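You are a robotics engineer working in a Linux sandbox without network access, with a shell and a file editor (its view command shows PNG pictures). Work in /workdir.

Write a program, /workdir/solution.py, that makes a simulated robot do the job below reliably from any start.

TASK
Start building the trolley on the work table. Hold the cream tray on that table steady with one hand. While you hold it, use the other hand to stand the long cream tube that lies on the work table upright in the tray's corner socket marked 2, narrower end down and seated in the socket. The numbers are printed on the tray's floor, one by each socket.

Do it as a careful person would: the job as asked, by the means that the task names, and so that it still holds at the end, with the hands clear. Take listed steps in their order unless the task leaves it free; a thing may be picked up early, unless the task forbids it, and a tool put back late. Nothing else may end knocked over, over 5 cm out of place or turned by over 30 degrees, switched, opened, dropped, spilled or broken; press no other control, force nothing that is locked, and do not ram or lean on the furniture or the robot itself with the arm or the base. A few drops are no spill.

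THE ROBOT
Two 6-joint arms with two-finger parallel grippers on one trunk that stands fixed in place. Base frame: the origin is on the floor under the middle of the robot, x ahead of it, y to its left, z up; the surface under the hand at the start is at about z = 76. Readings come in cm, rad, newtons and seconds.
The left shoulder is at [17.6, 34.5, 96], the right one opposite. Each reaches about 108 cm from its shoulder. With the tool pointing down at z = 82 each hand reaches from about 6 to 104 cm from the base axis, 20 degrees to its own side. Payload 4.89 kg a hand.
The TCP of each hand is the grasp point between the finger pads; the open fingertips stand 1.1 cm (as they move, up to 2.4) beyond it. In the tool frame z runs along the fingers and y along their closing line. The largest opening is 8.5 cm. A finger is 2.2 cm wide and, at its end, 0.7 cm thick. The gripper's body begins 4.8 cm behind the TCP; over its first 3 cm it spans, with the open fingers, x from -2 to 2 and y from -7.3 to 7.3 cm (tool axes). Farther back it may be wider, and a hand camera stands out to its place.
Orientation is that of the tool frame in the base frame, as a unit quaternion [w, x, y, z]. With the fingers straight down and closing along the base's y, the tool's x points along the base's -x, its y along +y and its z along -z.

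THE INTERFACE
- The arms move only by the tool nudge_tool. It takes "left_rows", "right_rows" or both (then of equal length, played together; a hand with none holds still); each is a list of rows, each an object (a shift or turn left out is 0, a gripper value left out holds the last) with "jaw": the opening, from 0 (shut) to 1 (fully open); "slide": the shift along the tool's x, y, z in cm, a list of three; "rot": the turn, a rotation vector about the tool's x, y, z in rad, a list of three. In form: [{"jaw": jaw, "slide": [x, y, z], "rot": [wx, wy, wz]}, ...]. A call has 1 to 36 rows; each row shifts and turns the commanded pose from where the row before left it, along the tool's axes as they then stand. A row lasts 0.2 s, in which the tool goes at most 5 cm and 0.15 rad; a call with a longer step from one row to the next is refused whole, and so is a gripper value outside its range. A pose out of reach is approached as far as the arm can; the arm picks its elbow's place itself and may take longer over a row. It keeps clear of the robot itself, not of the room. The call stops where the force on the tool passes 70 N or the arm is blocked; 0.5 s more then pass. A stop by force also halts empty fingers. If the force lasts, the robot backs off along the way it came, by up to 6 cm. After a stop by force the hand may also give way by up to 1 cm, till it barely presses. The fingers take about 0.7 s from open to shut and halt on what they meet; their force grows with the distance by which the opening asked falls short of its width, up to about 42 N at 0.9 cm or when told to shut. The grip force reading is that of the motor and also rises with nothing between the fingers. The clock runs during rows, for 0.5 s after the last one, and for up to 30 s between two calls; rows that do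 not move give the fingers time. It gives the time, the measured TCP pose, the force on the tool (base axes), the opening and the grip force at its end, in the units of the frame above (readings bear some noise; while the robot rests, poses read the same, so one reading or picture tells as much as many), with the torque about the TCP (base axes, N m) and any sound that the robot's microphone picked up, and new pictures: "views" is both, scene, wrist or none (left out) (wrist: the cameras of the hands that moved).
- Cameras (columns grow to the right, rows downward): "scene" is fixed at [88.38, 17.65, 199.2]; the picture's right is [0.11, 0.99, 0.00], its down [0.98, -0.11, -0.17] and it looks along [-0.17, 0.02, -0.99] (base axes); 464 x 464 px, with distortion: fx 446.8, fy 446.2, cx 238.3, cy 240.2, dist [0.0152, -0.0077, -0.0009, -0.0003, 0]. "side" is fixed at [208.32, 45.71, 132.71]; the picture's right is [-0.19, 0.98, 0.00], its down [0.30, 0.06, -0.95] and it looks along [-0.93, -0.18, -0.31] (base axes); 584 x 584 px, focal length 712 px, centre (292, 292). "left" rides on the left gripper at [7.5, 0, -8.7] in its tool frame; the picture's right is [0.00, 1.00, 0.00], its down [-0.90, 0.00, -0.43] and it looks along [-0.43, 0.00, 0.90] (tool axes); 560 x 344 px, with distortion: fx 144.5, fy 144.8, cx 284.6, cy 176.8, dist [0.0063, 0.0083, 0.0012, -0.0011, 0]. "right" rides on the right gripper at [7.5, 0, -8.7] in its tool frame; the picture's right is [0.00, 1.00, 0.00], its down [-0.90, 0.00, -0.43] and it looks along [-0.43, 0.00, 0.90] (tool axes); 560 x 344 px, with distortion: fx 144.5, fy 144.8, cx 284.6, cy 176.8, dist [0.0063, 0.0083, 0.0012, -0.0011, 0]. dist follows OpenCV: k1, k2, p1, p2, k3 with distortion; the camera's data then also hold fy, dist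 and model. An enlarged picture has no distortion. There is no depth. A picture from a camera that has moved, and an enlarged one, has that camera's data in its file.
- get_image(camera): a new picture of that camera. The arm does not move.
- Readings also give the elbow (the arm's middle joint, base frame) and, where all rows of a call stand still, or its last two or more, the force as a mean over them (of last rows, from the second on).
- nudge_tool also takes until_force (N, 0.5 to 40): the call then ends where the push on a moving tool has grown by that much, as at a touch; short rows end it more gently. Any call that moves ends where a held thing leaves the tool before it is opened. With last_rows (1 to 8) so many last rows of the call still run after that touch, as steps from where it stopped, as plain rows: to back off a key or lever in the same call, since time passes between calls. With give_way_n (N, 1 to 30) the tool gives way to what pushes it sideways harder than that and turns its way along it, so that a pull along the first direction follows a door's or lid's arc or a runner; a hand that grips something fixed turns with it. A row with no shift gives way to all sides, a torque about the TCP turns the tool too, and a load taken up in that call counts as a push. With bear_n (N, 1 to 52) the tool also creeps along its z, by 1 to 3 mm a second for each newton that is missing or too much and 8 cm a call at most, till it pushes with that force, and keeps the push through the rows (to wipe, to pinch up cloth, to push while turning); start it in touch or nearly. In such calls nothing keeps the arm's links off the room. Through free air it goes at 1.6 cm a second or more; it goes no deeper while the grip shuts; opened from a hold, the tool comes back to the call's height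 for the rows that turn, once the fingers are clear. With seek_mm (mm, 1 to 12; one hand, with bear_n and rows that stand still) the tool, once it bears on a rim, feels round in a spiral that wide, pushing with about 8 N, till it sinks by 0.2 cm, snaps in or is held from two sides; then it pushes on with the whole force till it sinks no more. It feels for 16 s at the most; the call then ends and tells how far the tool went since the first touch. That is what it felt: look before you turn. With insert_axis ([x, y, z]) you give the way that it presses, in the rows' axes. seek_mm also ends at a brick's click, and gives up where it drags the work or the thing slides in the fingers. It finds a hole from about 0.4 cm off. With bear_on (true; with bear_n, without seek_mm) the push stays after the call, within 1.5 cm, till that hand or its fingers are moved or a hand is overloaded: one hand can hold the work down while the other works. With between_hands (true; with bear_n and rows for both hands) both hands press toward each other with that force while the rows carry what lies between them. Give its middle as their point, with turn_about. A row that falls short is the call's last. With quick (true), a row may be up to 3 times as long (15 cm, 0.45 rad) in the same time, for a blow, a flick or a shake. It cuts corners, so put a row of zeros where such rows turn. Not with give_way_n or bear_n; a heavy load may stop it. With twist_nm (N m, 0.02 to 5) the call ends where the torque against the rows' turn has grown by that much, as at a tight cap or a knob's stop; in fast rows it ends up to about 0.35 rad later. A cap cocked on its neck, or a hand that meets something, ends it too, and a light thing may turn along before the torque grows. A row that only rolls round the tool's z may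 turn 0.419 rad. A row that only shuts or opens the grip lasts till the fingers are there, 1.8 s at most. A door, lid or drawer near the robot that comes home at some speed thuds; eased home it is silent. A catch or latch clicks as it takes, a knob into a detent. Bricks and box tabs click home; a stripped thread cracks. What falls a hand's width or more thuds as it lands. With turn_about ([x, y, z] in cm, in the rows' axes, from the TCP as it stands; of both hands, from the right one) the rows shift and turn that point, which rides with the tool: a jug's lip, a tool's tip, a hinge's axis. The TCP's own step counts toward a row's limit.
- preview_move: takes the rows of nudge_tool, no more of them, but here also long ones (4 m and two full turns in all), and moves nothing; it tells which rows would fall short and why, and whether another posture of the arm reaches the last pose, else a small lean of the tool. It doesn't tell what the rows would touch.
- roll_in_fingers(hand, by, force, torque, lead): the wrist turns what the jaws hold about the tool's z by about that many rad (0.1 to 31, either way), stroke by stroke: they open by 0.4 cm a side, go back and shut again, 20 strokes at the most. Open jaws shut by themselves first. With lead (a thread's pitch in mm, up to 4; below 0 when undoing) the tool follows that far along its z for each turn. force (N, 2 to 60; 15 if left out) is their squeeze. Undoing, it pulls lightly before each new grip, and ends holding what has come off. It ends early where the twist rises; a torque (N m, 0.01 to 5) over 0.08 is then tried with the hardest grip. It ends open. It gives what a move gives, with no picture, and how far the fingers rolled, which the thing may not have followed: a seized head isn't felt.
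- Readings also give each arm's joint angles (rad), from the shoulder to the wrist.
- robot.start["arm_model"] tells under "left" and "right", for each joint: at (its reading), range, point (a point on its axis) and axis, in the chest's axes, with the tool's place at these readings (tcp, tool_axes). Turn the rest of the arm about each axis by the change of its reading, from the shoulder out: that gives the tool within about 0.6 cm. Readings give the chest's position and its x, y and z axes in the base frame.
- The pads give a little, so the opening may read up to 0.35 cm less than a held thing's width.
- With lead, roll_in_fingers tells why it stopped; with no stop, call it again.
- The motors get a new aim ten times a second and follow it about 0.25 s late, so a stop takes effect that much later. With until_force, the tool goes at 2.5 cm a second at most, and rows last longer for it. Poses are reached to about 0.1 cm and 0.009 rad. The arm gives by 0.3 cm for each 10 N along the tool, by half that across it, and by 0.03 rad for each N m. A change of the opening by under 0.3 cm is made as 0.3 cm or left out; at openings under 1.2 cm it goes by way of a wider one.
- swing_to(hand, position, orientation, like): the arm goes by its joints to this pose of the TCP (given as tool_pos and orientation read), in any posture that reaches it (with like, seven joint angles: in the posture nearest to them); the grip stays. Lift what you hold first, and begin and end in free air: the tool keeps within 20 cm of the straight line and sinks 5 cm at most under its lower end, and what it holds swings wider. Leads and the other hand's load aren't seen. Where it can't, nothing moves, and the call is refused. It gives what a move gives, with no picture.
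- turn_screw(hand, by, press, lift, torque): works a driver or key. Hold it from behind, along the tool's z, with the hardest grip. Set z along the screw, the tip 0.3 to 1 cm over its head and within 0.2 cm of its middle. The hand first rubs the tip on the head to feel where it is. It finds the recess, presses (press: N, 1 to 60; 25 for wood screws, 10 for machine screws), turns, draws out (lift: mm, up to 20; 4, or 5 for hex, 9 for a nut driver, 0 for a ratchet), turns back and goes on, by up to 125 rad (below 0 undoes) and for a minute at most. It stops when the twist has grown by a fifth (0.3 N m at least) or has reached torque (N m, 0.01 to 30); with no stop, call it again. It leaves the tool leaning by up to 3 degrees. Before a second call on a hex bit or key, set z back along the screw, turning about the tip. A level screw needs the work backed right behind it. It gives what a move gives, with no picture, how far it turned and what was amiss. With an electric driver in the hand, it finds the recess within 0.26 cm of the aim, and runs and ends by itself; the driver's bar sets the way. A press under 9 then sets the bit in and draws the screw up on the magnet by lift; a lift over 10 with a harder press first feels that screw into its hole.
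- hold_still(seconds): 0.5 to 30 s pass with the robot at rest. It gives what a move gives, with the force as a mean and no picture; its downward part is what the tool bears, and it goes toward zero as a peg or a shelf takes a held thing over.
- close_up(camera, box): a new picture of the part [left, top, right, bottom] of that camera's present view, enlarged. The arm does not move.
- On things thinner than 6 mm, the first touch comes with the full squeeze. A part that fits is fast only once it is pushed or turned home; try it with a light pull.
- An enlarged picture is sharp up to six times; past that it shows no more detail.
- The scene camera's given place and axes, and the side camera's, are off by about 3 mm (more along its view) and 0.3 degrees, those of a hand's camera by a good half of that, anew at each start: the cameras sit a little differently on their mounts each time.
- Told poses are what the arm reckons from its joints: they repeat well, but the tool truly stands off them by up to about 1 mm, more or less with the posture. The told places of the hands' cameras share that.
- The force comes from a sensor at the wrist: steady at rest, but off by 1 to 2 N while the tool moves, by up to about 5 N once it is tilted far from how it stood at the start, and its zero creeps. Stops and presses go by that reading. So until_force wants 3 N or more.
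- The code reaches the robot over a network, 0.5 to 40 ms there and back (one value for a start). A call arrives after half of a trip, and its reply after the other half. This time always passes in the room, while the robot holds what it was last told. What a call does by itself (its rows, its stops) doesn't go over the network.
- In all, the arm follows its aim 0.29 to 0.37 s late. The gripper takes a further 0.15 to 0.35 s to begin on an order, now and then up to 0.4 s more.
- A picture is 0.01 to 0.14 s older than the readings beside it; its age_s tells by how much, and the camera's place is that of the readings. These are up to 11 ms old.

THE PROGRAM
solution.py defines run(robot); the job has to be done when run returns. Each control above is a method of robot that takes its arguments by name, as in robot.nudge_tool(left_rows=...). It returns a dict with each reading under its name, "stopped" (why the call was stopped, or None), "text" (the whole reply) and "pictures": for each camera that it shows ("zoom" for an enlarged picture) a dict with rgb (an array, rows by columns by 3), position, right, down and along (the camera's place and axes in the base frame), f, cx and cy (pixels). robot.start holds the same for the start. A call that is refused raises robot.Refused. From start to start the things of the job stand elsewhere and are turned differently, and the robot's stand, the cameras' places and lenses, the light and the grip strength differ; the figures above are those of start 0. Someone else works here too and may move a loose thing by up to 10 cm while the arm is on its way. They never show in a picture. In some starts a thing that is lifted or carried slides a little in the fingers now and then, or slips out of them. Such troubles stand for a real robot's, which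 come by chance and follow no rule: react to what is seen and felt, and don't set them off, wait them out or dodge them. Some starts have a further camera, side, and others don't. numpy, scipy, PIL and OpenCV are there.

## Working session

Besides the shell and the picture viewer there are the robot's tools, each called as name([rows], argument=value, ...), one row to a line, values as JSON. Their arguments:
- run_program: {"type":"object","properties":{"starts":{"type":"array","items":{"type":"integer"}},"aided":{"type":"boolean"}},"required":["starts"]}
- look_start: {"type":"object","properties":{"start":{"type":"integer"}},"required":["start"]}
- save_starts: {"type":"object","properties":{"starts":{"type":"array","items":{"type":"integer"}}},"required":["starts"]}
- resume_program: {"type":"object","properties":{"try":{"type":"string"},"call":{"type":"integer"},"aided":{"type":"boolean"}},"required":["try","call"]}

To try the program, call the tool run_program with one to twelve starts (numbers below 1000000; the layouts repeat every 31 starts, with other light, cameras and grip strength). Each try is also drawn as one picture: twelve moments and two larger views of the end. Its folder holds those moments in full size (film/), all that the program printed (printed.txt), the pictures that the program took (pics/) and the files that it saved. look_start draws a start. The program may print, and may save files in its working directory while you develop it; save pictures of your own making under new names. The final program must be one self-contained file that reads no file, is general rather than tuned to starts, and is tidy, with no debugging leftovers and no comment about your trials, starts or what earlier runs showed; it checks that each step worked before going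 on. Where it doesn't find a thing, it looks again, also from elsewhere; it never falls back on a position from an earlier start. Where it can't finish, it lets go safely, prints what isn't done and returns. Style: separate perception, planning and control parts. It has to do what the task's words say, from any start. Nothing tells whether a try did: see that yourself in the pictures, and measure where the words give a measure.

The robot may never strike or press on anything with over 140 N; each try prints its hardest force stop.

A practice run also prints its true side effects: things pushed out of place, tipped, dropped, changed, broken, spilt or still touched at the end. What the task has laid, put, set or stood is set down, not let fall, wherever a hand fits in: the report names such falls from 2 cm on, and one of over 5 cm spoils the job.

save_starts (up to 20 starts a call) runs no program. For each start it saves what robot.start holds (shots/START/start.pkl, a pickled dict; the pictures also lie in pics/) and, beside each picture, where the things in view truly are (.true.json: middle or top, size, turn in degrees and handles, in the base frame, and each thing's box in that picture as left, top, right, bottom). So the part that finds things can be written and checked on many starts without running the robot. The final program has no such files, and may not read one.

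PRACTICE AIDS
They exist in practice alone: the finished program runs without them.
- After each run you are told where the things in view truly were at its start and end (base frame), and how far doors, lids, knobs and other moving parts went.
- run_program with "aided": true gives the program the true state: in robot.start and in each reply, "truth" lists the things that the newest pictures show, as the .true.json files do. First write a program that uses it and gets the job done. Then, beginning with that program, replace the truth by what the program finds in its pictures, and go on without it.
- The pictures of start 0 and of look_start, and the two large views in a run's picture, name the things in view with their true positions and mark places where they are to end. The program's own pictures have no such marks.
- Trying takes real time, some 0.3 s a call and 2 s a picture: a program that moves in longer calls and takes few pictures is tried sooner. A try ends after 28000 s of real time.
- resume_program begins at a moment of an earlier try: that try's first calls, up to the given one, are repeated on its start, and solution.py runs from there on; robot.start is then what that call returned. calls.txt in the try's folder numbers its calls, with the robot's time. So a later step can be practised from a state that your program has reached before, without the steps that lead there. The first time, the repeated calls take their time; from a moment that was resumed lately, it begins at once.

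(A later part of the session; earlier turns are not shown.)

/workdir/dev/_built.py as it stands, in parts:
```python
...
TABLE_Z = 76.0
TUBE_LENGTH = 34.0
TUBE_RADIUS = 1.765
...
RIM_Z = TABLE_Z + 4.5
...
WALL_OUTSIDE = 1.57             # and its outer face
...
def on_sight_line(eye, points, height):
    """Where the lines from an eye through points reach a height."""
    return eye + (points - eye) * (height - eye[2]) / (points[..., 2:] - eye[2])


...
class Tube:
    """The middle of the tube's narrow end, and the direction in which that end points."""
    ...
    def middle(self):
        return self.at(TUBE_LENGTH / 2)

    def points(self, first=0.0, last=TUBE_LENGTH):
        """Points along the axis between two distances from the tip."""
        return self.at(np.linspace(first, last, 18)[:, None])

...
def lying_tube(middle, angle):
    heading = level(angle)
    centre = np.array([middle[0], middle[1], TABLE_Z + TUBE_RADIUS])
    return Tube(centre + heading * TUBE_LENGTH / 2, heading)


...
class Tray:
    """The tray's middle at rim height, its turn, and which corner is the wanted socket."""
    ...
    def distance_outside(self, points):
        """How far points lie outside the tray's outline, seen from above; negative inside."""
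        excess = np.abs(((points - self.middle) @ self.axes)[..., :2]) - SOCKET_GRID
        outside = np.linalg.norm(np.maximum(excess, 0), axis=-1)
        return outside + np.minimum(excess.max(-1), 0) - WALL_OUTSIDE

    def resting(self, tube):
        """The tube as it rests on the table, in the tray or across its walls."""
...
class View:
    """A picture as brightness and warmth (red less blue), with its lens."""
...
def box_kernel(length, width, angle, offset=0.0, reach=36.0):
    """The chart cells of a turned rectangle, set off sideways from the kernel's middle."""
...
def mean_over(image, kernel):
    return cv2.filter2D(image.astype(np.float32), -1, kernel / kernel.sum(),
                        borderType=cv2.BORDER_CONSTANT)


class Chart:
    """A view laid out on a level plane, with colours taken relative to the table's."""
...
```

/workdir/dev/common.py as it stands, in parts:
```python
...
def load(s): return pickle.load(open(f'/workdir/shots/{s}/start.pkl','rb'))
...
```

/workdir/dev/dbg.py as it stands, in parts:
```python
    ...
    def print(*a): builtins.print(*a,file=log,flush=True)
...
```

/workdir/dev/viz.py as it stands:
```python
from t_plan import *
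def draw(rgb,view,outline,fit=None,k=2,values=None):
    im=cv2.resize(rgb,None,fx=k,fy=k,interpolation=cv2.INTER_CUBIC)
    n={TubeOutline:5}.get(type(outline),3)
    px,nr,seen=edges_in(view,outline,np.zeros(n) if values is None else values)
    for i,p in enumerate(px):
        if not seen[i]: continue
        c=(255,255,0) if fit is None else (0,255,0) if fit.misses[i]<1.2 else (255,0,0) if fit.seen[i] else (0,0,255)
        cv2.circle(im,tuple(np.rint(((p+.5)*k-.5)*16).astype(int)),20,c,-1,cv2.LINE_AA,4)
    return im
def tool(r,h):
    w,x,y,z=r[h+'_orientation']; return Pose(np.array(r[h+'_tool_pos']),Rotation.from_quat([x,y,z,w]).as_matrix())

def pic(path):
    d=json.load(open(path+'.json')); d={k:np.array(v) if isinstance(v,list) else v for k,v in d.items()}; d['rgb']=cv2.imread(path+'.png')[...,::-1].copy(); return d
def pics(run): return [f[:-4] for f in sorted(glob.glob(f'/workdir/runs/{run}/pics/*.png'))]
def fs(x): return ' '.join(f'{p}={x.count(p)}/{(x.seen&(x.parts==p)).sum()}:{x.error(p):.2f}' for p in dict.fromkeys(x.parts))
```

View /tmp/a.png

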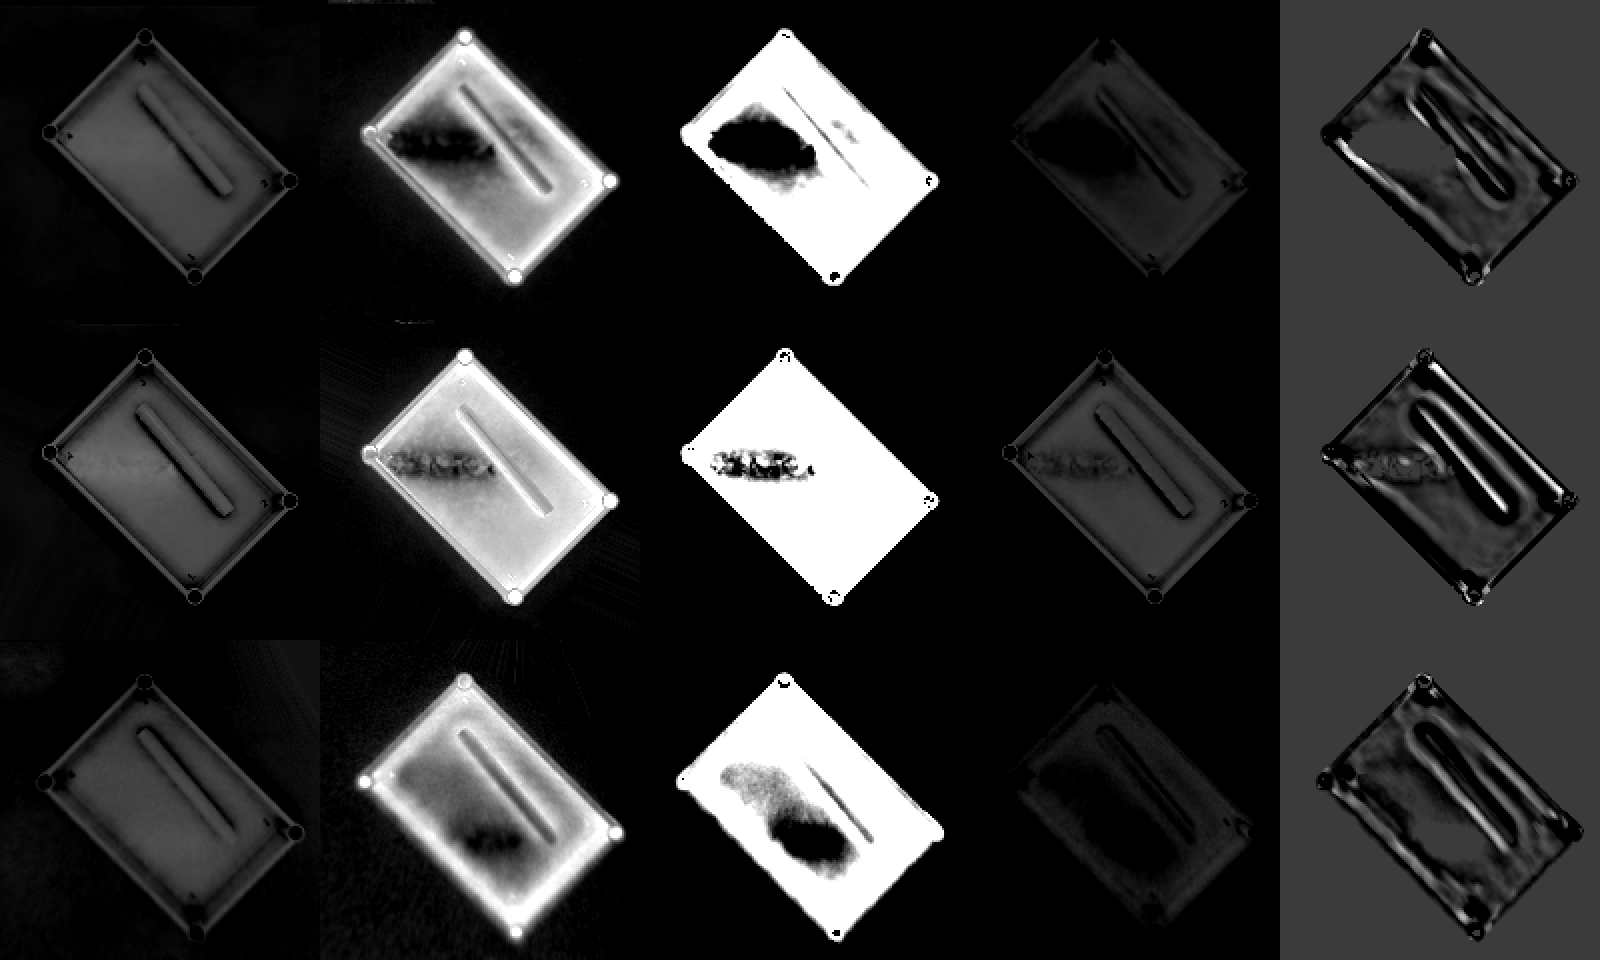

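```bash
cd /workdir/dev; cat > t_in2.py <<'E'
from viz import *
import re,pickle
def nums(s): return np.array([float(x) for x in re.findall(r'-?\d+\.?\d*(?:e[-+]\d+)?',s)])
def collect():
    cases=[]
    for lg in sorted(glob.glob('/workdir/runs/*/log.txt')):
        run=lg.split('/')[-2]
        L=open(lg).read().split('\n'); P=pics(run)
        views=[]; tray=None; insurvey=False; laid=None
        for l in L:
            if l.startswith('survey'): views=[]; tray=None; insurvey=True
            elif l and not l.startswith(' '): insurvey=False
            if not insurvey: continue
            m=re.match(r'  # pic (\d+) (\w+)',l)
            if m: views.append((int(m[1]),m[2]))
            if 'find_tray -> Tray' in l:
                n=nums(l); tray=Tray(np.array([n[0],n[1],RIM_Z]),np.radians(n[2]))
            tube=None
            if 'find_tube -> (Tube' in l:
                n=nums(l); tube=Tube(n[:3],n[3:6])
            if run=='034_start30' and 'find_tube -> None' in l and len(views)==8 and not any(c[0]==run for c in cases):
                tube=tray.resting(lying_tube([80.2,31.0],np.radians(220)))
            if tube and tray and tray.distance_outside(tube.points()).min()<0:
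                for k,c in views:
                    if k+3<len(P): cases.append((run,P[k+3],c,tray,tube))
                views=[]
    return cases
if __name__=='__main__':
    C=collect()
    for c in C: print(c[0],c[1][-12:],c[2],c[4].middle.round(1),c[4].heading.round(2),c[3].distance_outside(c[4].points()).max().round(1))
    pickle.dump([(r,p,c,(t.middle,t.yaw),(u.tip,u.heading)) for r,p,c,t,u in C],open('/tmp/in2.pkl','wb'))
E
python t_in2.py
```

```text
016_start10 cs/031_scene scene [63.2 21.8 78.1] [-0.94 -0.34  0.  ] -8.0
016_start10 ics/040_zoom scene [63.2 21.8 78.1] [-0.94 -0.34  0.  ] -8.0
016_start13 cs/030_scene scene [78.2 26.8 78.1] [-0.26 -0.97  0.  ] -6.6
016_start13 ics/033_zoom scene [78.2 26.8 78.1] [-0.26 -0.97  0.  ] -6.6
016_start13 ics/037_zoom left [78.2 26.8 78.1] [-0.26 -0.97  0.  ] -6.6
016_start13 ics/048_zoom scene [78.6 26.9 78.1] [-0.26 -0.97  0.  ] -6.1
016_start13 ics/056_zoom scene [78.6 26.9 78.1] [-0.26 -0.97  0.  ] -6.1
016_start13 ics/065_zoom scene [78.6 26.9 78.1] [-0.26 -0.97  0.  ] -6.1
016_start13 ics/069_zoom scene [78.6 26.9 78.1] [-0.26 -0.97  0.  ] -6.1
016_start13 ics/076_zoom scene [78.3 27.1 78.1] [-0.26 -0.96  0.  ] -6.3
016_start13 ics/080_zoom scene [78.3 27.1 78.1] [-0.26 -0.96  0.  ] -6.3
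016_start13 ics/083_zoom left [78.3 27.1 78.1] [-0.26 -0.96  0.  ] -6.3
016_start13 ics/086_zoom right [78.3 27.1 78.1] [-0.26 -0.96  0.  ] -6.3
016_start13 ics/093_zoom left [78.3 27.1 78.1] [-0.26 -0.96  0.  ] -6.3
016_start13 ics/098_zoom right [78.3 27.1 78.1] [-0.26 -0.96  0.  ] -6.3
016_start13 ics/103_zoom left [78.3 27.1 78.1] [-0.26 -0.96  0.  ] -6.3
016_start13 ics/114_zoom scene [78.2 26.9 78.1] [-0.26 -0.97  0.  ] -6.5
016_start13 ics/119_zoom scene [78.2 26.9 78.1] [-0.26 -0.97  0.  ] -6.5
016_start13 ics/122_zoom left [78.2 26.9 78.1] [-0.26 -0.97  0.  ] -6.5
016_start13 ics/131_zoom scene [78.2 26.9 78.1] [-0.26 -0.97  0.  ] -6.5
016_start13 ics/135_zoom scene [78.2 26.9 78.1] [-0.26 -0.97  0.  ] -6.5
016_start13 ics/138_zoom left [78.2 26.9 78.1] [-0.26 -0.97  0.  ] -6.5
016_start13 ics/147_zoom scene [78.3 26.9 78.1] [-0.26 -0.97  0.  ] -6.5
016_start13 ics/151_zoom scene [78.3 26.9 78.1] [-0.26 -0.97  0.  ] -6.5
016_start13 ics/154_zoom left [78.3 26.9 78.1] [-0.26 -0.97  0.  ] -6.5
016_start15 cs/029_scene scene [59.4 23.7 78.1] [-1.    0.01  0.  ] -6.3
016_start15 cs/043_scene scene [59.4 23.7 78.1] [-1.    0.01  0.  ] -6.3
016_start15 cs/057_scene scene [59.4 23.7 78.1] [-1.    0.01  0.  ] -6.3
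016_start15 cs/070_scene scene [59.4 23.7 78.1] [-1.    0.01  0.  ] -6.3
016_start15 cs/083_scene scene [59.4 23.7 78.1] [-1.    0.01  0.  ] -6.3
016_start15 cs/093_scene scene [59.4 23.7 78.1] [-1.    0.01  0.  ] -6.3
016_start15 ics/106_zoom scene [58.9 23.6 78.1] [-1.    0.01  0.  ] -5.9
016_start16 cs/029_scene scene [71.8 37.  78.1] [0.58 0.81 0.  ] -3.7
016_start16 ics/048_zoom scene [64.8 35.6 78.1] [0.3  0.95 0.  ] -2.5
017_start10 cs/032_scene scene [60.6 22.4 78.9] [-0.94 -0.34  0.  ] -6.7
017_start11 cs/031_scene scene [86.4 28.6 80.6] [ 0.3   0.95 -0.1 ] 0.1
017_start11 ics/044_zoom scene [86.4 28.6 80.6] [ 0.3   0.95 -0.1 ] 0.0
017_start11 ics/060_zoom scene [86.3 28.9 80.6] [ 0.29  0.95 -0.1 ] -0.2
017_start11 ics/079_zoom scene [86.3 28.9 80.6] [ 0.29  0.95 -0.1 ] -0.2
017_start11 ics/093_zoom scene [86.3 32.3 78.9] [0.23 0.97 0.  ] -2.8
017_start13 cs/093_scene scene [74.8 31.  78.9] [0.11 0.99 0.  ] -10.2
017_start13 ics/104_zoom scene [74.7 31.6 78.9] [0.12 0.99 0.  ] -10.1
017_start13 ics/126_zoom scene [72.8 32.4 78.9] [0.1 1.  0. ] -8.6
017_start14 cs/050_scene scene [71.4 19.3 78.9] [1.  0.1 0. ] -4.8
017_start15 cs/054_scene scene [64.2 15.3 78.9] [0.94 0.33 0.  ] -9.5
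017_start15 ics/070_zoom scene [64.9 15.5 78.9] [0.88 0.47 0.  ] -10.0
017_start15 ics/091_zoom scene [68.8 15.8 78.9] [0.65 0.76 0.  ] -5.8
017_start15 ics/113_zoom scene [69.  15.7 78.9] [0.64 0.77 0.  ] -5.6
017_start18 cs/031_scene scene [80.4 22.5 78.9] [0.62 0.79 0.  ] -5.4
017_start19 cs/031_scene scene [74.8 25.8 81.3] [ 0.44  0.89 -0.14] 10.2
017_start21 cs/032_scene scene [67.  15.5 78.9] [-0.98 -0.18  0.  ] -4.1
017_start9 cs/033_scene scene [81.5 18.6 81.1] [ 0.94 -0.32 -0.13] 8.2
017_start9 ics/046_zoom scene [81.5 18.6 81.1] [ 0.94 -0.32 -0.13] 8.2
018_start10 cs/034_scene scene [92.9 24.3 81.9] [-0.91  0.38 -0.17] 14.4
018_start11 cs/092_scene scene [100.1  41.4  78.9] [-0.31 -0.95  0.  ] -3.0
018_start11 ics/107_zoom scene [82.8 36.5 78.9] [-0.35 -0.94  0.  ] -2.4
018_start11 ics/122_zoom scene [82.8 36.5 78.9] [-0.35 -0.94  0.  ] -2.3
018_start11 ics/134_zoom scene [85.2 35.7 78.9] [-0.32 -0.95  0.  ] -3.7
018_start11 ics/146_zoom scene [85.2 35.7 78.9] [-0.32 -0.95  0.  ] -3.7
018_start13 cs/031_scene scene [69.3  8.9 82.1] [ 0.84 -0.55  0.  ] 5.1
018_start13 ics/048_zoom scene [77.9 24.3 78.9] [ 0.09 -1.    0.  ] -3.7
018_start13 ics/069_zoom scene [74.6 28.4 78.9] [-0.42 -0.91  0.  ] -4.8
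018_start13 ics/086_zoom scene [75.4 28.  78.9] [-0.43 -0.9   0.  ] -5.2
018_start13 ics/108_zoom scene [75.5 28.5 78.9] [-0.48 -0.88  0.  ] -4.8
018_start13 ics/128_zoom scene [77.8 34.4 80.7] [-0.93 -0.35 -0.1 ] 2.8
018_start13 ics/143_zoom scene [77.8 34.4 80.7] [-0.93 -0.35 -0.1 ] 2.8
018_start13 ics/163_zoom scene [77.9 34.3 80.7] [-0.93 -0.34 -0.1 ] 2.8
018_start14 cs/052_scene scene [59.7  6.8 78.9] [-0.97  0.24  0.  ] -5.2
018_start14 ics/059_zoom scene [60.9 11.6 78.9] [-0.97  0.24  0.  ] -7.0
018_start14 ics/094_zoom scene [101.6  21.5  80.6] [-0.98  0.08  0.17] 24.6
018_start14 ics/105_zoom scene [101.6  21.5  80.6] [-0.98  0.08  0.17] 24.6
018_start14 ics/111_zoom left [101.6  21.5  80.6] [-0.98  0.08  0.17] 24.6
018_start14 ics/116_zoom right [101.6  21.5  80.6] [-0.98  0.08  0.17] 24.6
018_start14 cs/119_right left [101.6  21.5  80.6] [-0.98  0.08  0.17] 24.6
018_start14 ics/169_zoom scene [102.4  21.4  80.6] [-0.98  0.08  0.16] 25.4
018_start14 ics/176_zoom scene [102.4  21.4  80.6] [-0.98  0.08  0.16] 25.4
018_start14 ics/182_zoom left [102.4  21.4  80.6] [-0.98  0.08  0.16] 25.4
018_start14 ics/186_zoom right [102.4  21.4  80.6] [-0.98  0.08  0.16] 25.4
018_start14 cs/190_right left [102.4  21.4  80.6] [-0.98  0.08  0.16] 25.4
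018_start14 ics/194_zoom scene [102.4  21.4  80.6] [-0.98  0.08  0.16] 25.4
018_start14 ics/202_zoom scene [102.4  21.4  80.6] [-0.98  0.08  0.16] 25.4
018_start14 ics/209_zoom left [102.4  21.4  80.6] [-0.98  0.08  0.16] 25.4
018_start14 ics/213_zoom right [102.4  21.4  80.6] [-0.98  0.08  0.16] 25.4
018_start14 cs/217_right left [102.4  21.4  80.6] [-0.98  0.08  0.16] 25.4
018_start14 ics/221_zoom scene [107.6  20.8  80.1] [ 0.99 -0.1  -0.13] 30.8
018_start14 ics/228_zoom scene [107.6  20.8  80.1] [ 0.99 -0.1  -0.13] 30.8
018_start14 ics/234_zoom left [107.6  20.8  80.1] [ 0.99 -0.1  -0.13] 30.8
018_start14 ics/239_zoom right [107.6  20.8  80.1] [ 0.99 -0.1  -0.13] 30.8
018_start14 cs/242_right left [107.6  20.8  80.1] [ 0.99 -0.1  -0.13] 30.8
018_start14 ics/248_zoom scene [101.6  21.5  80.6] [-0.98  0.08  0.17] 24.6
018_start14 ics/256_zoom scene [101.6  21.5  80.6] [-0.98  0.08  0.17] 24.6
018_start14 ics/262_zoom left [101.6  21.5  80.6] [-0.98  0.08  0.17] 24.6
018_start14 ics/267_zoom right [101.6  21.5  80.6] [-0.98  0.08  0.17] 24.6
018_start14 cs/270_right left [101.6  21.5  80.6] [-0.98  0.08  0.17] 24.6
018_start14 ics/317_zoom scene [101.7  21.5  80.6] [-0.98  0.08  0.17] 24.7
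018_start14 ics/324_zoom scene [101.7  21.5  80.6] [-0.98  0.08  0.17] 24.7
018_start14 ics/330_zoom left [101.7  21.5  80.6] [-0.98  0.08  0.17] 24.7
018_start14 ics/335_zoom right [101.7  21.5  80.6] [-0.98  0.08  0.17] 24.7
018_start14 cs/338_right left [101.7  21.5  80.6] [-0.98  0.08  0.17] 24.7
018_start15 cs/034_scene scene [64.6  3.7 78.9] [0.98 0.18 0.  ] -5.3
018_start15 ics/042_zoom scene [63.8  8.1 78.9] [0.98 0.18 0.  ] -7.6
018_start15 ics/071_zoom scene [68.1 21.4 78.9] [0.63 0.78 0.  ] -2.7
018_start15 ics/088_zoom scene [69.5 20.4 78.9] [0.64 0.77 0.  ] -4.2
018_start17 cs/085_scene scene [65.1 53.3 80.9] [ 0.98  0.14 -0.11] 4.4
018_start19 cs/031_scene scene [84.4 21.3 81.3] [ 0.32  0.94 -0.14] 9.8
019_start1 cs/050_scene scene [110.7   8.1  80.3] [-0.72  0.68  0.15] 27.1
019_start18 cs/051_scene scene [118.7  43.4  80.3] [-0.98 -0.16  0.15] 28.0
019_start21 cs/169_scene scene [88.4 20.5 80.7] [-1.  -0.  -0.1] 2.7
019_start21 cs/187_scene scene [88.1 16.  80.7] [-0.99  0.06 -0.11] 3.0
019_start21 cs/226_scene scene [111.   14.9  80.6] [-0.98  0.11  0.16] 25.5
019_start21 ics/233_zoom scene [111.   14.9  80.6] [-0.98  0.11  0.16] 25.5
019_start24 cs/072_scene scene [116.9   5.1  80.5] [-0.79  0.6   0.16] 26.7
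019_start24 ics/076_zoom scene [116.9   5.1  80.5] [-0.79  0.6   0.16] 26.7
019_start24 ics/079_zoom scene [116.9   5.1  80.5] [-0.79  0.6   0.16] 26.7
019_start24 ics/082_zoom scene [116.9   5.1  80.5] [-0.79  0.6   0.16] 26.7
019_start24 ics/085_zoom scene [116.9   5.1  80.5] [-0.79  0.6   0.16] 26.7
019_start24 ics/088_zoom scene [116.9   5.1  80.5] [-0.79  0.6   0.16] 26.7
019_start24 ics/091_zoom scene [116.9   5.1  80.5] [-0.79  0.6   0.16] 26.7
019_start24 ics/094_zoom scene [116.9   5.1  80.5] [-0.79  0.6   0.16] 26.7
019_start24 ics/097_zoom scene [116.9   5.1  80.5] [-0.79  0.6   0.16] 26.7
019_start24 ics/100_zoom scene [116.9   5.1  80.5] [-0.79  0.6   0.16] 26.7
019_start24 ics/103_zoom scene [116.9   5.1  80.5] [-0.79  0.6   0.16] 26.7
019_start3 cs/050_scene scene [97.1 24.  78.9] [0.35 0.94 0.  ] -3.0
019_start3 ics/053_zoom scene [97.1 24.  78.9] [0.35 0.94 0.  ] -3.0
019_start3 cs/056_scene left [97.1 24.  78.9] [0.35 0.94 0.  ] -3.0
019_start3 ics/113_zoom scene [97.1 24.  78.9] [0.35 0.94 0.  ] -3.0
019_start3 ics/117_zoom scene [97.1 24.  78.9] [0.35 0.94 0.  ] -3.0
019_start3 cs/119_scene left [97.1 24.  78.9] [0.35 0.94 0.  ] -3.0
019_start3 ics/127_zoom scene [97.1 24.  78.9] [0.35 0.94 0.  ] -3.0
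019_start3 ics/132_zoom scene [97.1 24.  78.9] [0.35 0.94 0.  ] -3.0
019_start3 cs/134_scene left [97.1 24.  78.9] [0.35 0.94 0.  ] -3.0
019_start3 ics/190_zoom scene [97.1 24.  78.9] [0.35 0.94 0.  ] -3.0
019_start3 ics/194_zoom scene [97.1 24.  78.9] [0.35 0.94 0.  ] -3.0
019_start3 cs/196_scene left [97.1 24.  78.9] [0.35 0.94 0.  ] -3.0
019_start3 ics/204_zoom scene [97.1 24.  78.9] [0.35 0.94 0.  ] -3.1
019_start3 ics/208_zoom scene [97.1 24.  78.9] [0.35 0.94 0.  ] -3.1
019_start3 cs/210_scene left [97.1 24.  78.9] [0.35 0.94 0.  ] -3.1
019_start3 ics/217_zoom scene [97.1 24.  78.9] [0.35 0.94 0.  ] -3.1
019_start3 ics/222_zoom scene [97.1 24.  78.9] [0.35 0.94 0.  ] -3.1
019_start3 cs/224_scene left [97.1 24.  78.9] [0.35 0.94 0.  ] -3.1
019_start3 ics/231_zoom scene [97.1 24.  78.9] [0.35 0.94 0.  ] -3.0
019_start3 ics/236_zoom scene [97.1 24.  78.9] [0.35 0.94 0.  ] -3.0
019_start3 cs/238_scene left [97.1 24.  78.9] [0.35 0.94 0.  ] -3.0
019_start3 ics/289_zoom scene [97.1 24.  78.9] [0.35 0.94 0.  ] -3.1
019_start3 ics/292_zoom scene [97.1 24.  78.9] [0.35 0.94 0.  ] -3.1
019_start3 cs/294_scene left [97.1 24.  78.9] [0.35 0.94 0.  ] -3.1
019_start3 ics/301_zoom scene [97.1 23.9 78.9] [0.35 0.94 0.  ] -3.0
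019_start3 ics/305_zoom scene [97.1 23.9 78.9] [0.35 0.94 0.  ] -3.0
019_start3 cs/307_scene left [97.1 23.9 78.9] [0.35 0.94 0.  ] -3.0
019_start8 cs/051_scene scene [104.5  68.1  80.4] [-0.92 -0.36  0.15] 27.0
021_start115 cs/100_scene scene [80.  17.9 80.6] [-0.9   0.42 -0.1 ] 0.8
022_start124 cs/122_scene scene [94.6 30.  78.9] [-0.69  0.73  0.  ] -2.8
022_start124 cs/140_scene scene [80.9 21.7 82.1] [-0.63  0.78  0.  ] 4.4
022_start132 cs/085_scene scene [85.2 50.1 80.6] [-0.92 -0.37 -0.1 ] -0.0
022_start132 cs/103_scene scene [85.4 50.1 80.6] [-0.92 -0.38 -0.1 ] 0.2
023_start145 cs/039_scene scene [76.4 10.6 78.9] [-1.    0.09  0.  ] -7.1
023_start145 cs/058_scene scene [75.8 10.1 78.9] [-0.99  0.12  0.  ] -7.5
023_start145 cs/077_scene scene [75.6 10.2 78.9] [-0.99  0.12  0.  ] -7.7
023_start145 cs/095_scene scene [75.3 10.2 78.9] [-0.99  0.13  0.  ] -8.0
023_start145 cs/116_scene scene [81.1 15.5 78.9] [-1.   0.1  0. ] -3.6
023_start145 cs/133_scene scene [81.  15.4 78.9] [-1.    0.09  0.  ] -3.7
024_start20 cs/039_scene scene [83.3 14.1 81. ] [-0.9  -0.43  0.12] 6.1
024_start26 cs/061_scene scene [74.3 20.5 80.5] [-0.79 -0.6   0.1 ] -1.0
024_start26 cs/074_scene scene [74.3 20.5 80.5] [-0.79 -0.6   0.1 ] -0.9
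025_start151 cs/083_scene scene [81.8 28.6 81. ] [-0.99 -0.05  0.12] 6.2
025_start153 cs/048_scene scene [81.7 14.6 78.9] [-0.99  0.12  0.  ] -3.3
025_start153 cs/067_scene scene [81.5 14.6 78.9] [-0.99  0.12  0.  ] -3.5
025_start153 cs/085_scene scene [81.5 14.4 78.9] [-0.99  0.12  0.  ] -3.5
030_start3107 cs/034_scene scene [107.7  48.7  78.9] [-0.71  0.7   0.  ] -1.9
030_start3107 cs/055_scene scene [105.8  46.7  78.9] [-0.73  0.68  0.  ] -2.1
030_start340519 cs/061_scene scene [60.6 17.4 78.9] [-1.   -0.03  0.  ] -8.1
030_start523970 cs/064_scene scene [75.2 24.9 80.7] [-0.68 -0.72  0.1 ] 2.0
030_start523970 cs/082_scene scene [76.6 23.9 80.7] [-0.69 -0.72  0.1 ] 1.4
030_start523970 cs/102_scene scene [76.7 40.9 78.9] [-0.81 -0.58  0.  ] -7.3
030_start523970 cs/121_scene scene [78.9 44.3 78.9] [-0.85 -0.53  0.  ] -8.2
030_start523970 cs/138_scene scene [78.5 44.  78.9] [-0.84 -0.54  0.  ] -8.7
030_start523970 cs/158_scene scene [87.2 41.4 78.9] [-0.92 -0.38  0.  ] -3.0
030_start523970 cs/164_scene scene [87.2 41.4 78.9] [-0.92 -0.38  0.  ] -3.0
030_start523970 ics/169_left left [87.2 41.4 78.9] [-0.92 -0.38  0.  ] -3.0
031_start107 cs/058_scene scene [73.8 30.9 78.9] [-0.98  0.21  0.  ] -3.4
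031_start107 cs/085_scene scene [72.8 26.3 78.9] [-0.98  0.2   0.  ] -4.4
031_start107 cs/106_scene scene [73.6 25.4 78.9] [-0.99  0.14  0.  ] -3.5
031_start111 cs/099_scene scene [90.4 31.2 78.9] [-0.99 -0.15  0.  ] -2.8
031_start111 cs/104_scene scene [90.4 31.2 78.9] [-0.99 -0.15  0.  ] -2.8
031_start111 ics/108_left left [90.4 31.2 78.9] [-0.99 -0.15  0.  ] -2.8
033_start215 cs/077_scene scene [79.4 12.7 78.9] [-0.99  0.16  0.  ] -5.9
033_start215 cs/095_scene scene [79.3 12.5 78.9] [-0.99  0.16  0.  ] -6.0
033_start215 cs/114_scene scene [79.3 13.2 78.9] [-0.99  0.16  0.  ] -6.1
033_start215 cs/135_scene scene [75.7 15.8 78.9] [-1.    0.08  0.  ] -6.7
033_start215 cs/154_scene scene [81.5 11.2 78.9] [-1.    0.07  0.  ] -3.7
033_start215 cs/171_scene scene [80.7 11.3 78.9] [-1.    0.07  0.  ] -4.5
033_start216 cs/101_scene scene [75.  11.4 80.7] [-0.76  0.64 -0.11] 2.9
033_start217 cs/050_scene scene [91.  31.2 78.9] [-0.71  0.7   0.  ] -3.8
033_start217 cs/127_scene scene [91.3 30.9 78.9] [-0.72  0.7   0.  ] -4.2
033_start221 cs/072_scene scene [84.3 39.9 78.9] [-1.    0.01  0.  ] -6.1
033_start221 cs/077_scene scene [84.3 39.9 78.9] [-1.    0.01  0.  ] -6.1
033_start221 ics/080_left left [84.3 39.9 78.9] [-1.    0.01  0.  ] -6.1
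033_start221 cs/105_scene scene [88.7 39.9 78.9] [-1.    0.04  0.  ] -3.6
034_start0 cs/064_scene scene [86.8 35.5 78.9] [0.34 0.94 0.  ] -8.0
034_start0 cs/085_scene scene [86.8 35.7 78.9] [0.34 0.94 0.  ] -8.0
034_start10 cs/062_scene scene [68.2 26.7 78.9] [-0.99  0.17  0.  ] -9.7
034_start10 cs/083_scene scene [67.9 26.7 78.9] [-0.99  0.16  0.  ] -9.4
034_start19 cs/064_scene scene [89.6 42.8 78.9] [0.64 0.77 0.  ] -8.0
034_start19 cs/077_scene scene [93.3 38.  78.9] [-0.14  0.99  0.  ] -7.8
034_start23 cs/041_scene scene [75.8 20.6 78.9] [-0.  1.  0.] -5.2
034_start23 cs/063_scene scene [75.9 20.2 78.9] [-0.  1.  0.] -4.8
034_start25 cs/075_scene scene [70.4 25.5 78.9] [-1. -0.  0.] -8.4
034_start25 cs/080_scene scene [70.4 25.5 78.9] [-1. -0.  0.] -8.4
034_start25 ics/084_left left [70.4 25.5 78.9] [-1. -0.  0.] -8.4
034_start25 cs/094_right right [70.4 25.5 78.9] [-1. -0.  0.] -8.4
034_start25 cs/114_scene scene [70.2 24.8 78.9] [-1. -0.  0.] -8.8
034_start25 cs/119_scene scene [70.2 24.8 78.9] [-1. -0.  0.] -8.8
034_start25 ics/123_left left [70.2 24.8 78.9] [-1. -0.  0.] -8.8
034_start25 cs/132_right right [70.2 24.8 78.9] [-1. -0.  0.] -8.8
034_start30 cs/076_scene scene [80.2 31.  78.9] [-0.77 -0.64  0.  ] -9.6
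034_start30 cs/080_scene scene [80.2 31.  78.9] [-0.77 -0.64  0.  ] -9.6
034_start30 ics/083_left left [80.2 31.  78.9] [-0.77 -0.64  0.  ] -9.6
034_start30 cs/092_right right [80.2 31.  78.9] [-0.77 -0.64  0.  ] -9.6
034_start30 ics/100_left left [80.2 31.  78.9] [-0.77 -0.64  0.  ] -9.6
034_start30 cs/108_right right [80.2 31.  78.9] [-0.77 -0.64  0.  ] -9.6
034_start30 ics/117_left left [80.2 31.  78.9] [-0.77 -0.64  0.  ] -9.6
034_start30 cs/123_right right [80.2 31.  78.9] [-0.77 -0.64  0.  ] -9.6
034_start5 cs/053_scene scene [67.2 23.1 78.9] [0. 1. 0.] -7.6
034_start5 cs/075_scene scene [68.9 22.9 78.9] [0. 1. 0.] -7.4
```

```bash
cd /workdir/dev; cat > t_in3.py <<'E'
from viz import *
import pickle,sys
C=[c for c in pickle.load(open('/tmp/in2.pkl','rb')) if c[1].endswith(c[2]) and c[0]>='017']
def cands(self,tray,tone_of,limit=5):
    on_rim = on_sight_line(self.eye, self.places, RIM_Z)
    outside=tray.distance_outside(on_rim)
    off_walls = abs(outside + WALL_OUTSIDE / 2) > 1.2
    inside=outside<0
    tone,gate,unit_=tone_of(self,inside)
    best, angles = np.full(tone.shape, -np.inf), np.zeros(tone.shape)
    for angle in np.radians(np.arange(0, 180, 3)):
        core = mean_over(tone, box_kernel(3, 2.0, angle, reach=4))
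        flanks = [mean_over(tone, box_kernel(3, 0.8, angle, k, reach=4)) for k in (-2.5, 2.5)]
        ridge = np.clip((core - np.maximum(*flanks)) / unit_, -0.3, 1) * gate * off_walls
        score = (mean_over(ridge, box_kernel(TUBE_LENGTH, 1, angle, reach=22))
                 - 0.5 * mean_over(ridge, box_kernel(TUBE_LENGTH + 8, 1, angle, reach=22)))
        angles[score > best] = angle
        best = np.maximum(best, score)
    peaks = np.argwhere((best == ndimage.maximum_filter(best, 13)) & (best > 0.05))
    cells = sorted(map(tuple, peaks), key=lambda cell: -best[cell])[:limit]
    return [(lying_tube(self.places[cell], angles[cell]),best[cell]) for cell in cells]
V={'old':lambda s,i:(np.minimum(s.lightness,.9)+1.5*s.warmth,s.cream,.12),
   'L':lambda s,i:(s.lightness,np.where(i,1,s.cream),.08),
   'L-w':lambda s,i:(s.lightness-s.warmth,i*1.,.1),
   }
if __name__=='__main__':
  for r,p,c,t,u in C:
    tray=Tray(*t); tube=Tube(*u); v=View(pic(p),c); ch=Chart(v,TABLE_Z+TUBE_RADIUS)
    m=on_sight_line(v.eye,tube.middle,TABLE_Z+TUBE_RADIUS)
    line=f'{r:16s} {p[-9:]} {tray.distance_outside(tube.points()).max():5.1f}'
    for n,f in V.items():
        cs=cands(ch,tray,f); s='   --     '
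        for k,(g,b) in enumerate(cs):
            d=g.middle-m
            if abs(d@g.heading)<6 and abs(np.cross(d,g.heading)[2])<2 and abs(g.heading@tube.heading)>.985: s=f'{k} {b:.2f} {d@g.heading:+.0f}'.ljust(10); break
        line+=f' | {n} {s}'
    print(line,flush=True)
E
time python t_in3.py
```

```text
017_start10      032_scene  -6.7 | old 0 0.45 -1  | L 0 0.55 +1  | L-w 0 0.52 +1 
017_start11      031_scene   0.1 | old 0 0.39 -2  | L 0 0.54 +0  | L-w 0 0.55 +0 
017_start13      093_scene -10.2 | old 0 0.45 +0  | L 0 0.53 -2  | L-w 0 0.48 -2 
017_start14      050_scene  -4.8 | old 0 0.53 +0  | L 0 0.61 +0  | L-w 0 0.60 +0 
017_start15      054_scene  -9.5 | old 0 0.48 -0  | L 0 0.48 +5  | L-w 0 0.46 +4 
017_start18      031_scene  -5.4 | old 0 0.39 +1  | L 0 0.45 -1  | L-w 0 0.38 -0 
017_start19      031_scene  10.2 | old 0 0.53 -2  | L 0 0.54 -2  | L-w 0 0.40 +1 
017_start21      032_scene  -4.1 | old 0 0.38 +2  | L 0 0.52 +1  | L-w 0 0.53 +1 
017_start9       033_scene   8.2 | old 0 0.54 +1  | L 0 0.54 +1  | L-w 0 0.43 -1 
018_start10      034_scene  14.4 | old    --      | L    --      | L-w    --     
018_start11      092_scene  -3.0 | old 0 0.56 +1  | L 0 0.61 +1  | L-w 0 0.61 +1 
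018_start13      031_scene   5.1 | old 0 0.45 -0  | L 0 0.45 +0  | L-w 1 0.23 +1 
018_start14      052_scene  -5.2 | old 0 0.58 -1  | L 0 0.61 -1  | L-w 0 0.60 -1 
018_start15      034_scene  -5.3 | old 0 0.47 +0  | L 0 0.48 +5  | L-w 0 0.47 +5 
018_start17      085_scene   4.4 | old 0 0.52 -1  | L 0 0.54 -1  | L-w 0 0.49 +0 
018_start19      031_scene   9.8 | old 0 0.49 -2  | L 0 0.50 -3  | L-w 0 0.25 -5 
019_start1       050_scene  27.1 | old 0 0.53 -0  | L 0 0.53 -0  | L-w    --     
019_start18      051_scene  28.0 | old 0 0.55 +0  | L 0 0.55 -0  | L-w    --     
019_start21      169_scene   2.7 | old 0 0.42 +1  | L 0 0.54 +0  | L-w 0 0.50 -1 
019_start21      187_scene   3.0 | old 0 0.43 -1  | L 0 0.55 -1  | L-w 0 0.51 +0 
019_start21      226_scene  25.5 | old 0 0.52 -2  | L 0 0.53 -1  | L-w    --     
019_start24      072_scene  26.7 | old 0 0.51 -2  | L 0 0.52 -1  | L-w    --     
019_start3       050_scene  -3.0 | old    --      | L    --      | L-w    --     
019_start8       051_scene  27.0 | old 0 0.55 -0  | L 0 0.56 -0  | L-w    --     
021_start115     100_scene   0.8 | old 0 0.50 -1  | L 0 0.55 -1  | L-w 0 0.56 +1 
022_start124     122_scene  -2.8 | old 0 0.55 +1  | L 0 0.59 +1  | L-w 0 0.59 +1 
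022_start124     140_scene   4.4 | old 0 0.42 +6  | L 0 0.45 +6  | L-w 0 0.30 -2 
022_start132     085_scene  -0.0 | old 0 0.50 +1  | L 0 0.48 +4  | L-w 0 0.45 +5 
022_start132     103_scene   0.2 | old 0 0.50 +1  | L 0 0.48 +3  | L-w 0 0.45 +5 
023_start145     039_scene  -7.1 | old 0 0.49 -1  | L 0 0.60 -1  | L-w 0 0.61 -1 
023_start145     058_scene  -7.5 | old 0 0.47 -1  | L 0 0.60 -1  | L-w 0 0.60 -1 
023_start145     077_scene  -7.7 | old 0 0.47 -1  | L 0 0.59 -1  | L-w 0 0.59 -1 
023_start145     095_scene  -8.0 | old 0 0.46 -1  | L 0 0.59 -1  | L-w 0 0.59 -1 
023_start145     116_scene  -3.6 | old 0 0.54 -1  | L 0 0.60 -1  | L-w 0 0.60 -1 
023_start145     133_scene  -3.7 | old 0 0.54 -0  | L 0 0.60 -1  | L-w 0 0.60 -1 
024_start20      039_scene   6.1 | old 0 0.54 -1  | L 0 0.55 -1  | L-w 0 0.45 -0 
024_start26      061_scene  -1.0 | old 0 0.45 -1  | L 0 0.42 +0  | L-w 0 0.38 +0 
024_start26      074_scene  -0.9 | old 0 0.45 +1  | L 0 0.42 +0  | L-w 0 0.38 +0 
025_start151     083_scene   6.2 | old 0 0.46 -1  | L 0 0.54 -1  | L-w 0 0.44 +1 
025_start153     048_scene  -3.3 | old 0 0.58 -1  | L 0 0.60 -1  | L-w 0 0.59 -1 
025_start153     067_scene  -3.5 | old 0 0.57 -1  | L 0 0.59 -1  | L-w 0 0.59 -1 
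025_start153     085_scene  -3.5 | old 0 0.56 -1  | L 0 0.59 -1  | L-w 0 0.59 -1 
030_start3107    034_scene  -1.9 | old 0 0.56 -0  | L 0 0.60 -0  | L-w 0 0.59 -0 
030_start3107    055_scene  -2.1 | old 0 0.56 -0  | L 0 0.60 -0  | L-w 0 0.60 -0 
030_start340519  061_scene  -8.1 | old 0 0.53 +0  | L 0 0.55 +1  | L-w 0 0.54 +1 
030_start523970  064_scene   2.0 | old 0 0.29 -1  | L 0 0.52 -1  | L-w 0 0.50 +1 
030_start523970  082_scene   1.4 | old 0 0.27 -1  | L 0 0.48 -2  | L-w 0 0.46 +3 
030_start523970  102_scene  -7.3 | old 0 0.45 -0  | L 0 0.60 -0  | L-w 0 0.60 -0 
030_start523970  121_scene  -8.2 | old 0 0.47 -0  | L 0 0.59 +0  | L-w 0 0.60 -0 
030_start523970  138_scene  -8.7 | old 0 0.46 +0  | L 0 0.60 +0  | L-w 0 0.60 +0 
030_start523970  158_scene  -3.0 | old 0 0.51 -1  | L 0 0.58 -1  | L-w 0 0.59 -1 
030_start523970  164_scene  -3.0 | old 0 0.51 -1  | L 0 0.58 -1  | L-w 0 0.59 -1 
030_start523970  /169_left  -3.0 | old 0 0.21 +3  | L 0 0.48 +1  | L-w 0 0.49 +1 
031_start107     058_scene  -3.4 | old 0 0.42 -0  | L 0 0.46 -0  | L-w 0 0.45 -5 
031_start107     085_scene  -4.4 | old 0 0.45 -0  | L 0 0.49 -1  | L-w 0 0.48 -5 
031_start107     106_scene  -3.5 | old 0 0.43 -1  | L 0 0.51 -3  | L-w 0 0.51 -4 
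031_start111     099_scene  -2.8 | old 0 0.52 -1  | L 0 0.53 -1  | L-w 0 0.47 -1 
031_start111     104_scene  -2.8 | old 0 0.52 -1  | L 0 0.53 -1  | L-w 0 0.47 -1 
031_start111     /108_left  -2.8 | old 0 0.30 +2  | L 0 0.57 +1  | L-w 0 0.57 +0 
033_start215     077_scene  -5.9 | old 0 0.59 -0  | L 0 0.60 -0  | L-w 0 0.60 +0 
033_start215     095_scene  -6.0 | old 0 0.59 -0  | L 0 0.60 -0  | L-w 0 0.60 -0 
033_start215     114_scene  -6.1 | old 0 0.58 +0  | L 0 0.60 -1  | L-w 0 0.60 +0 
033_start215     135_scene  -6.7 | old 0 0.58 +0  | L 0 0.60 -0  | L-w 0 0.60 -0 
033_start215     154_scene  -3.7 | old 0 0.58 -1  | L 0 0.59 -1  | L-w 0 0.59 -1 
033_start215     171_scene  -4.5 | old 0 0.58 -1  | L 0 0.60 -1  | L-w 0 0.59 -1 
033_start216     101_scene   2.9 | old 0 0.51 -1  | L 0 0.53 -0  | L-w 0 0.43 +0 
033_start217     050_scene  -3.8 | old 0 0.55 +0  | L 0 0.51 -1  | L-w 0 0.41 -1 
033_start217     127_scene  -4.2 | old 0 0.55 +0  | L 0 0.51 +0  | L-w 0 0.43 -0 
033_start221     072_scene  -6.1 | old 0 0.24 -3  | L 0 0.44 +3  | L-w 0 0.44 +3 
033_start221     077_scene  -6.1 | old 0 0.24 -3  | L 0 0.44 +3  | L-w 0 0.45 +3 
033_start221     /080_left  -6.1 | old    --      | L 0 0.51 +1  | L-w 0 0.60 -1 
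033_start221     105_scene  -3.6 | old 0 0.32 -0  | L 0 0.57 -1  | L-w 0 0.57 -1 
034_start0       064_scene  -8.0 | old 0 0.57 +0  | L 0 0.60 -0  | L-w 0 0.60 -0 
034_start0       085_scene  -8.0 | old 0 0.57 +0  | L 0 0.59 -0  | L-w 0 0.59 -0 
034_start10      062_scene  -9.7 | old 0 0.50 -0  | L 0 0.59 -1  | L-w 0 0.59 -1 
034_start10      083_scene  -9.4 | old 0 0.50 -1  | L 0 0.59 -1  | L-w 0 0.59 -1 
034_start19      064_scene  -8.0 | old 0 0.56 +0  | L 0 0.57 -0  | L-w 0 0.47 -0 
034_start19      077_scene  -7.8 | old 0 0.51 +1  | L 0 0.46 -2  | L-w 1 0.35 -2 
034_start23      041_scene  -5.2 | old 0 0.53 -0  | L 0 0.57 -0  | L-w 0 0.52 -0 
034_start23      063_scene  -4.8 | old 0 0.50 -1  | L 0 0.56 -0  | L-w 0 0.51 -0 
034_start25      075_scene  -8.4 | old 0 0.53 +0  | L 0 0.59 +0  | L-w 0 0.59 +1 
034_start25      080_scene  -8.4 | old 0 0.54 +0  | L 0 0.59 +0  | L-w 0 0.59 +1 
034_start25      /084_left  -8.4 | old 0 0.48 +0  | L 0 0.55 +0  | L-w 0 0.53 -0 
034_start25      094_right  -8.4 | old 0 0.29 +0  | L 0 0.52 +1  | L-w 0 0.52 +1 
034_start25      114_scene  -8.8 | old 0 0.56 +1  | L 0 0.59 +1  | L-w 0 0.59 +1 
034_start25      119_scene  -8.8 | old 0 0.56 +1  | L 0 0.59 +1  | L-w 0 0.59 +1 
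034_start25      /123_left  -8.8 | old 0 0.46 +0  | L 0 0.51 +0  | L-w 0 0.49 +0 
034_start25      132_right  -8.8 | old 0 0.34 +1  | L 0 0.57 +1  | L-w 0 0.56 +1 
034_start30      076_scene  -9.6 | old    --      | L 0 0.43 -1  | L-w 0 0.54 -1 
034_start30      080_scene  -9.6 | old    --      | L 0 0.44 -1  | L-w 0 0.54 -1 
034_start30      /083_left  -9.6 | old    --      | L 0 0.56 +0  | L-w 0 0.59 +1 
034_start30      092_right  -9.6 | old    --      | L 0 0.57 +1  | L-w 0 0.59 +2 
034_start30      /100_left  -9.6 | old 4 0.09 +1  | L    --      | L-w 2 0.18 +2 
034_start30      108_right  -9.6 | old    --      | L 0 0.58 +2  | L-w 0 0.59 +2 
034_start30      /117_left  -9.6 | old 2 0.11 -1  | L 0 0.59 +1  | L-w 0 0.60 +1 
034_start30      123_right  -9.6 | old    --      | L 0 0.53 +2  | L-w 0 0.59 +2 
034_start5       053_scene  -7.6 | old 0 0.45 +0  | L 0 0.60 +0  | L-w 0 0.60 +0 
034_start5       075_scene  -7.4 | old 0 0.44 -0  | L 0 0.60 -0  | L-w 0 0.60 -0 
real	7m51.901s
user	7m50.388s
sys	0m1.299s
```

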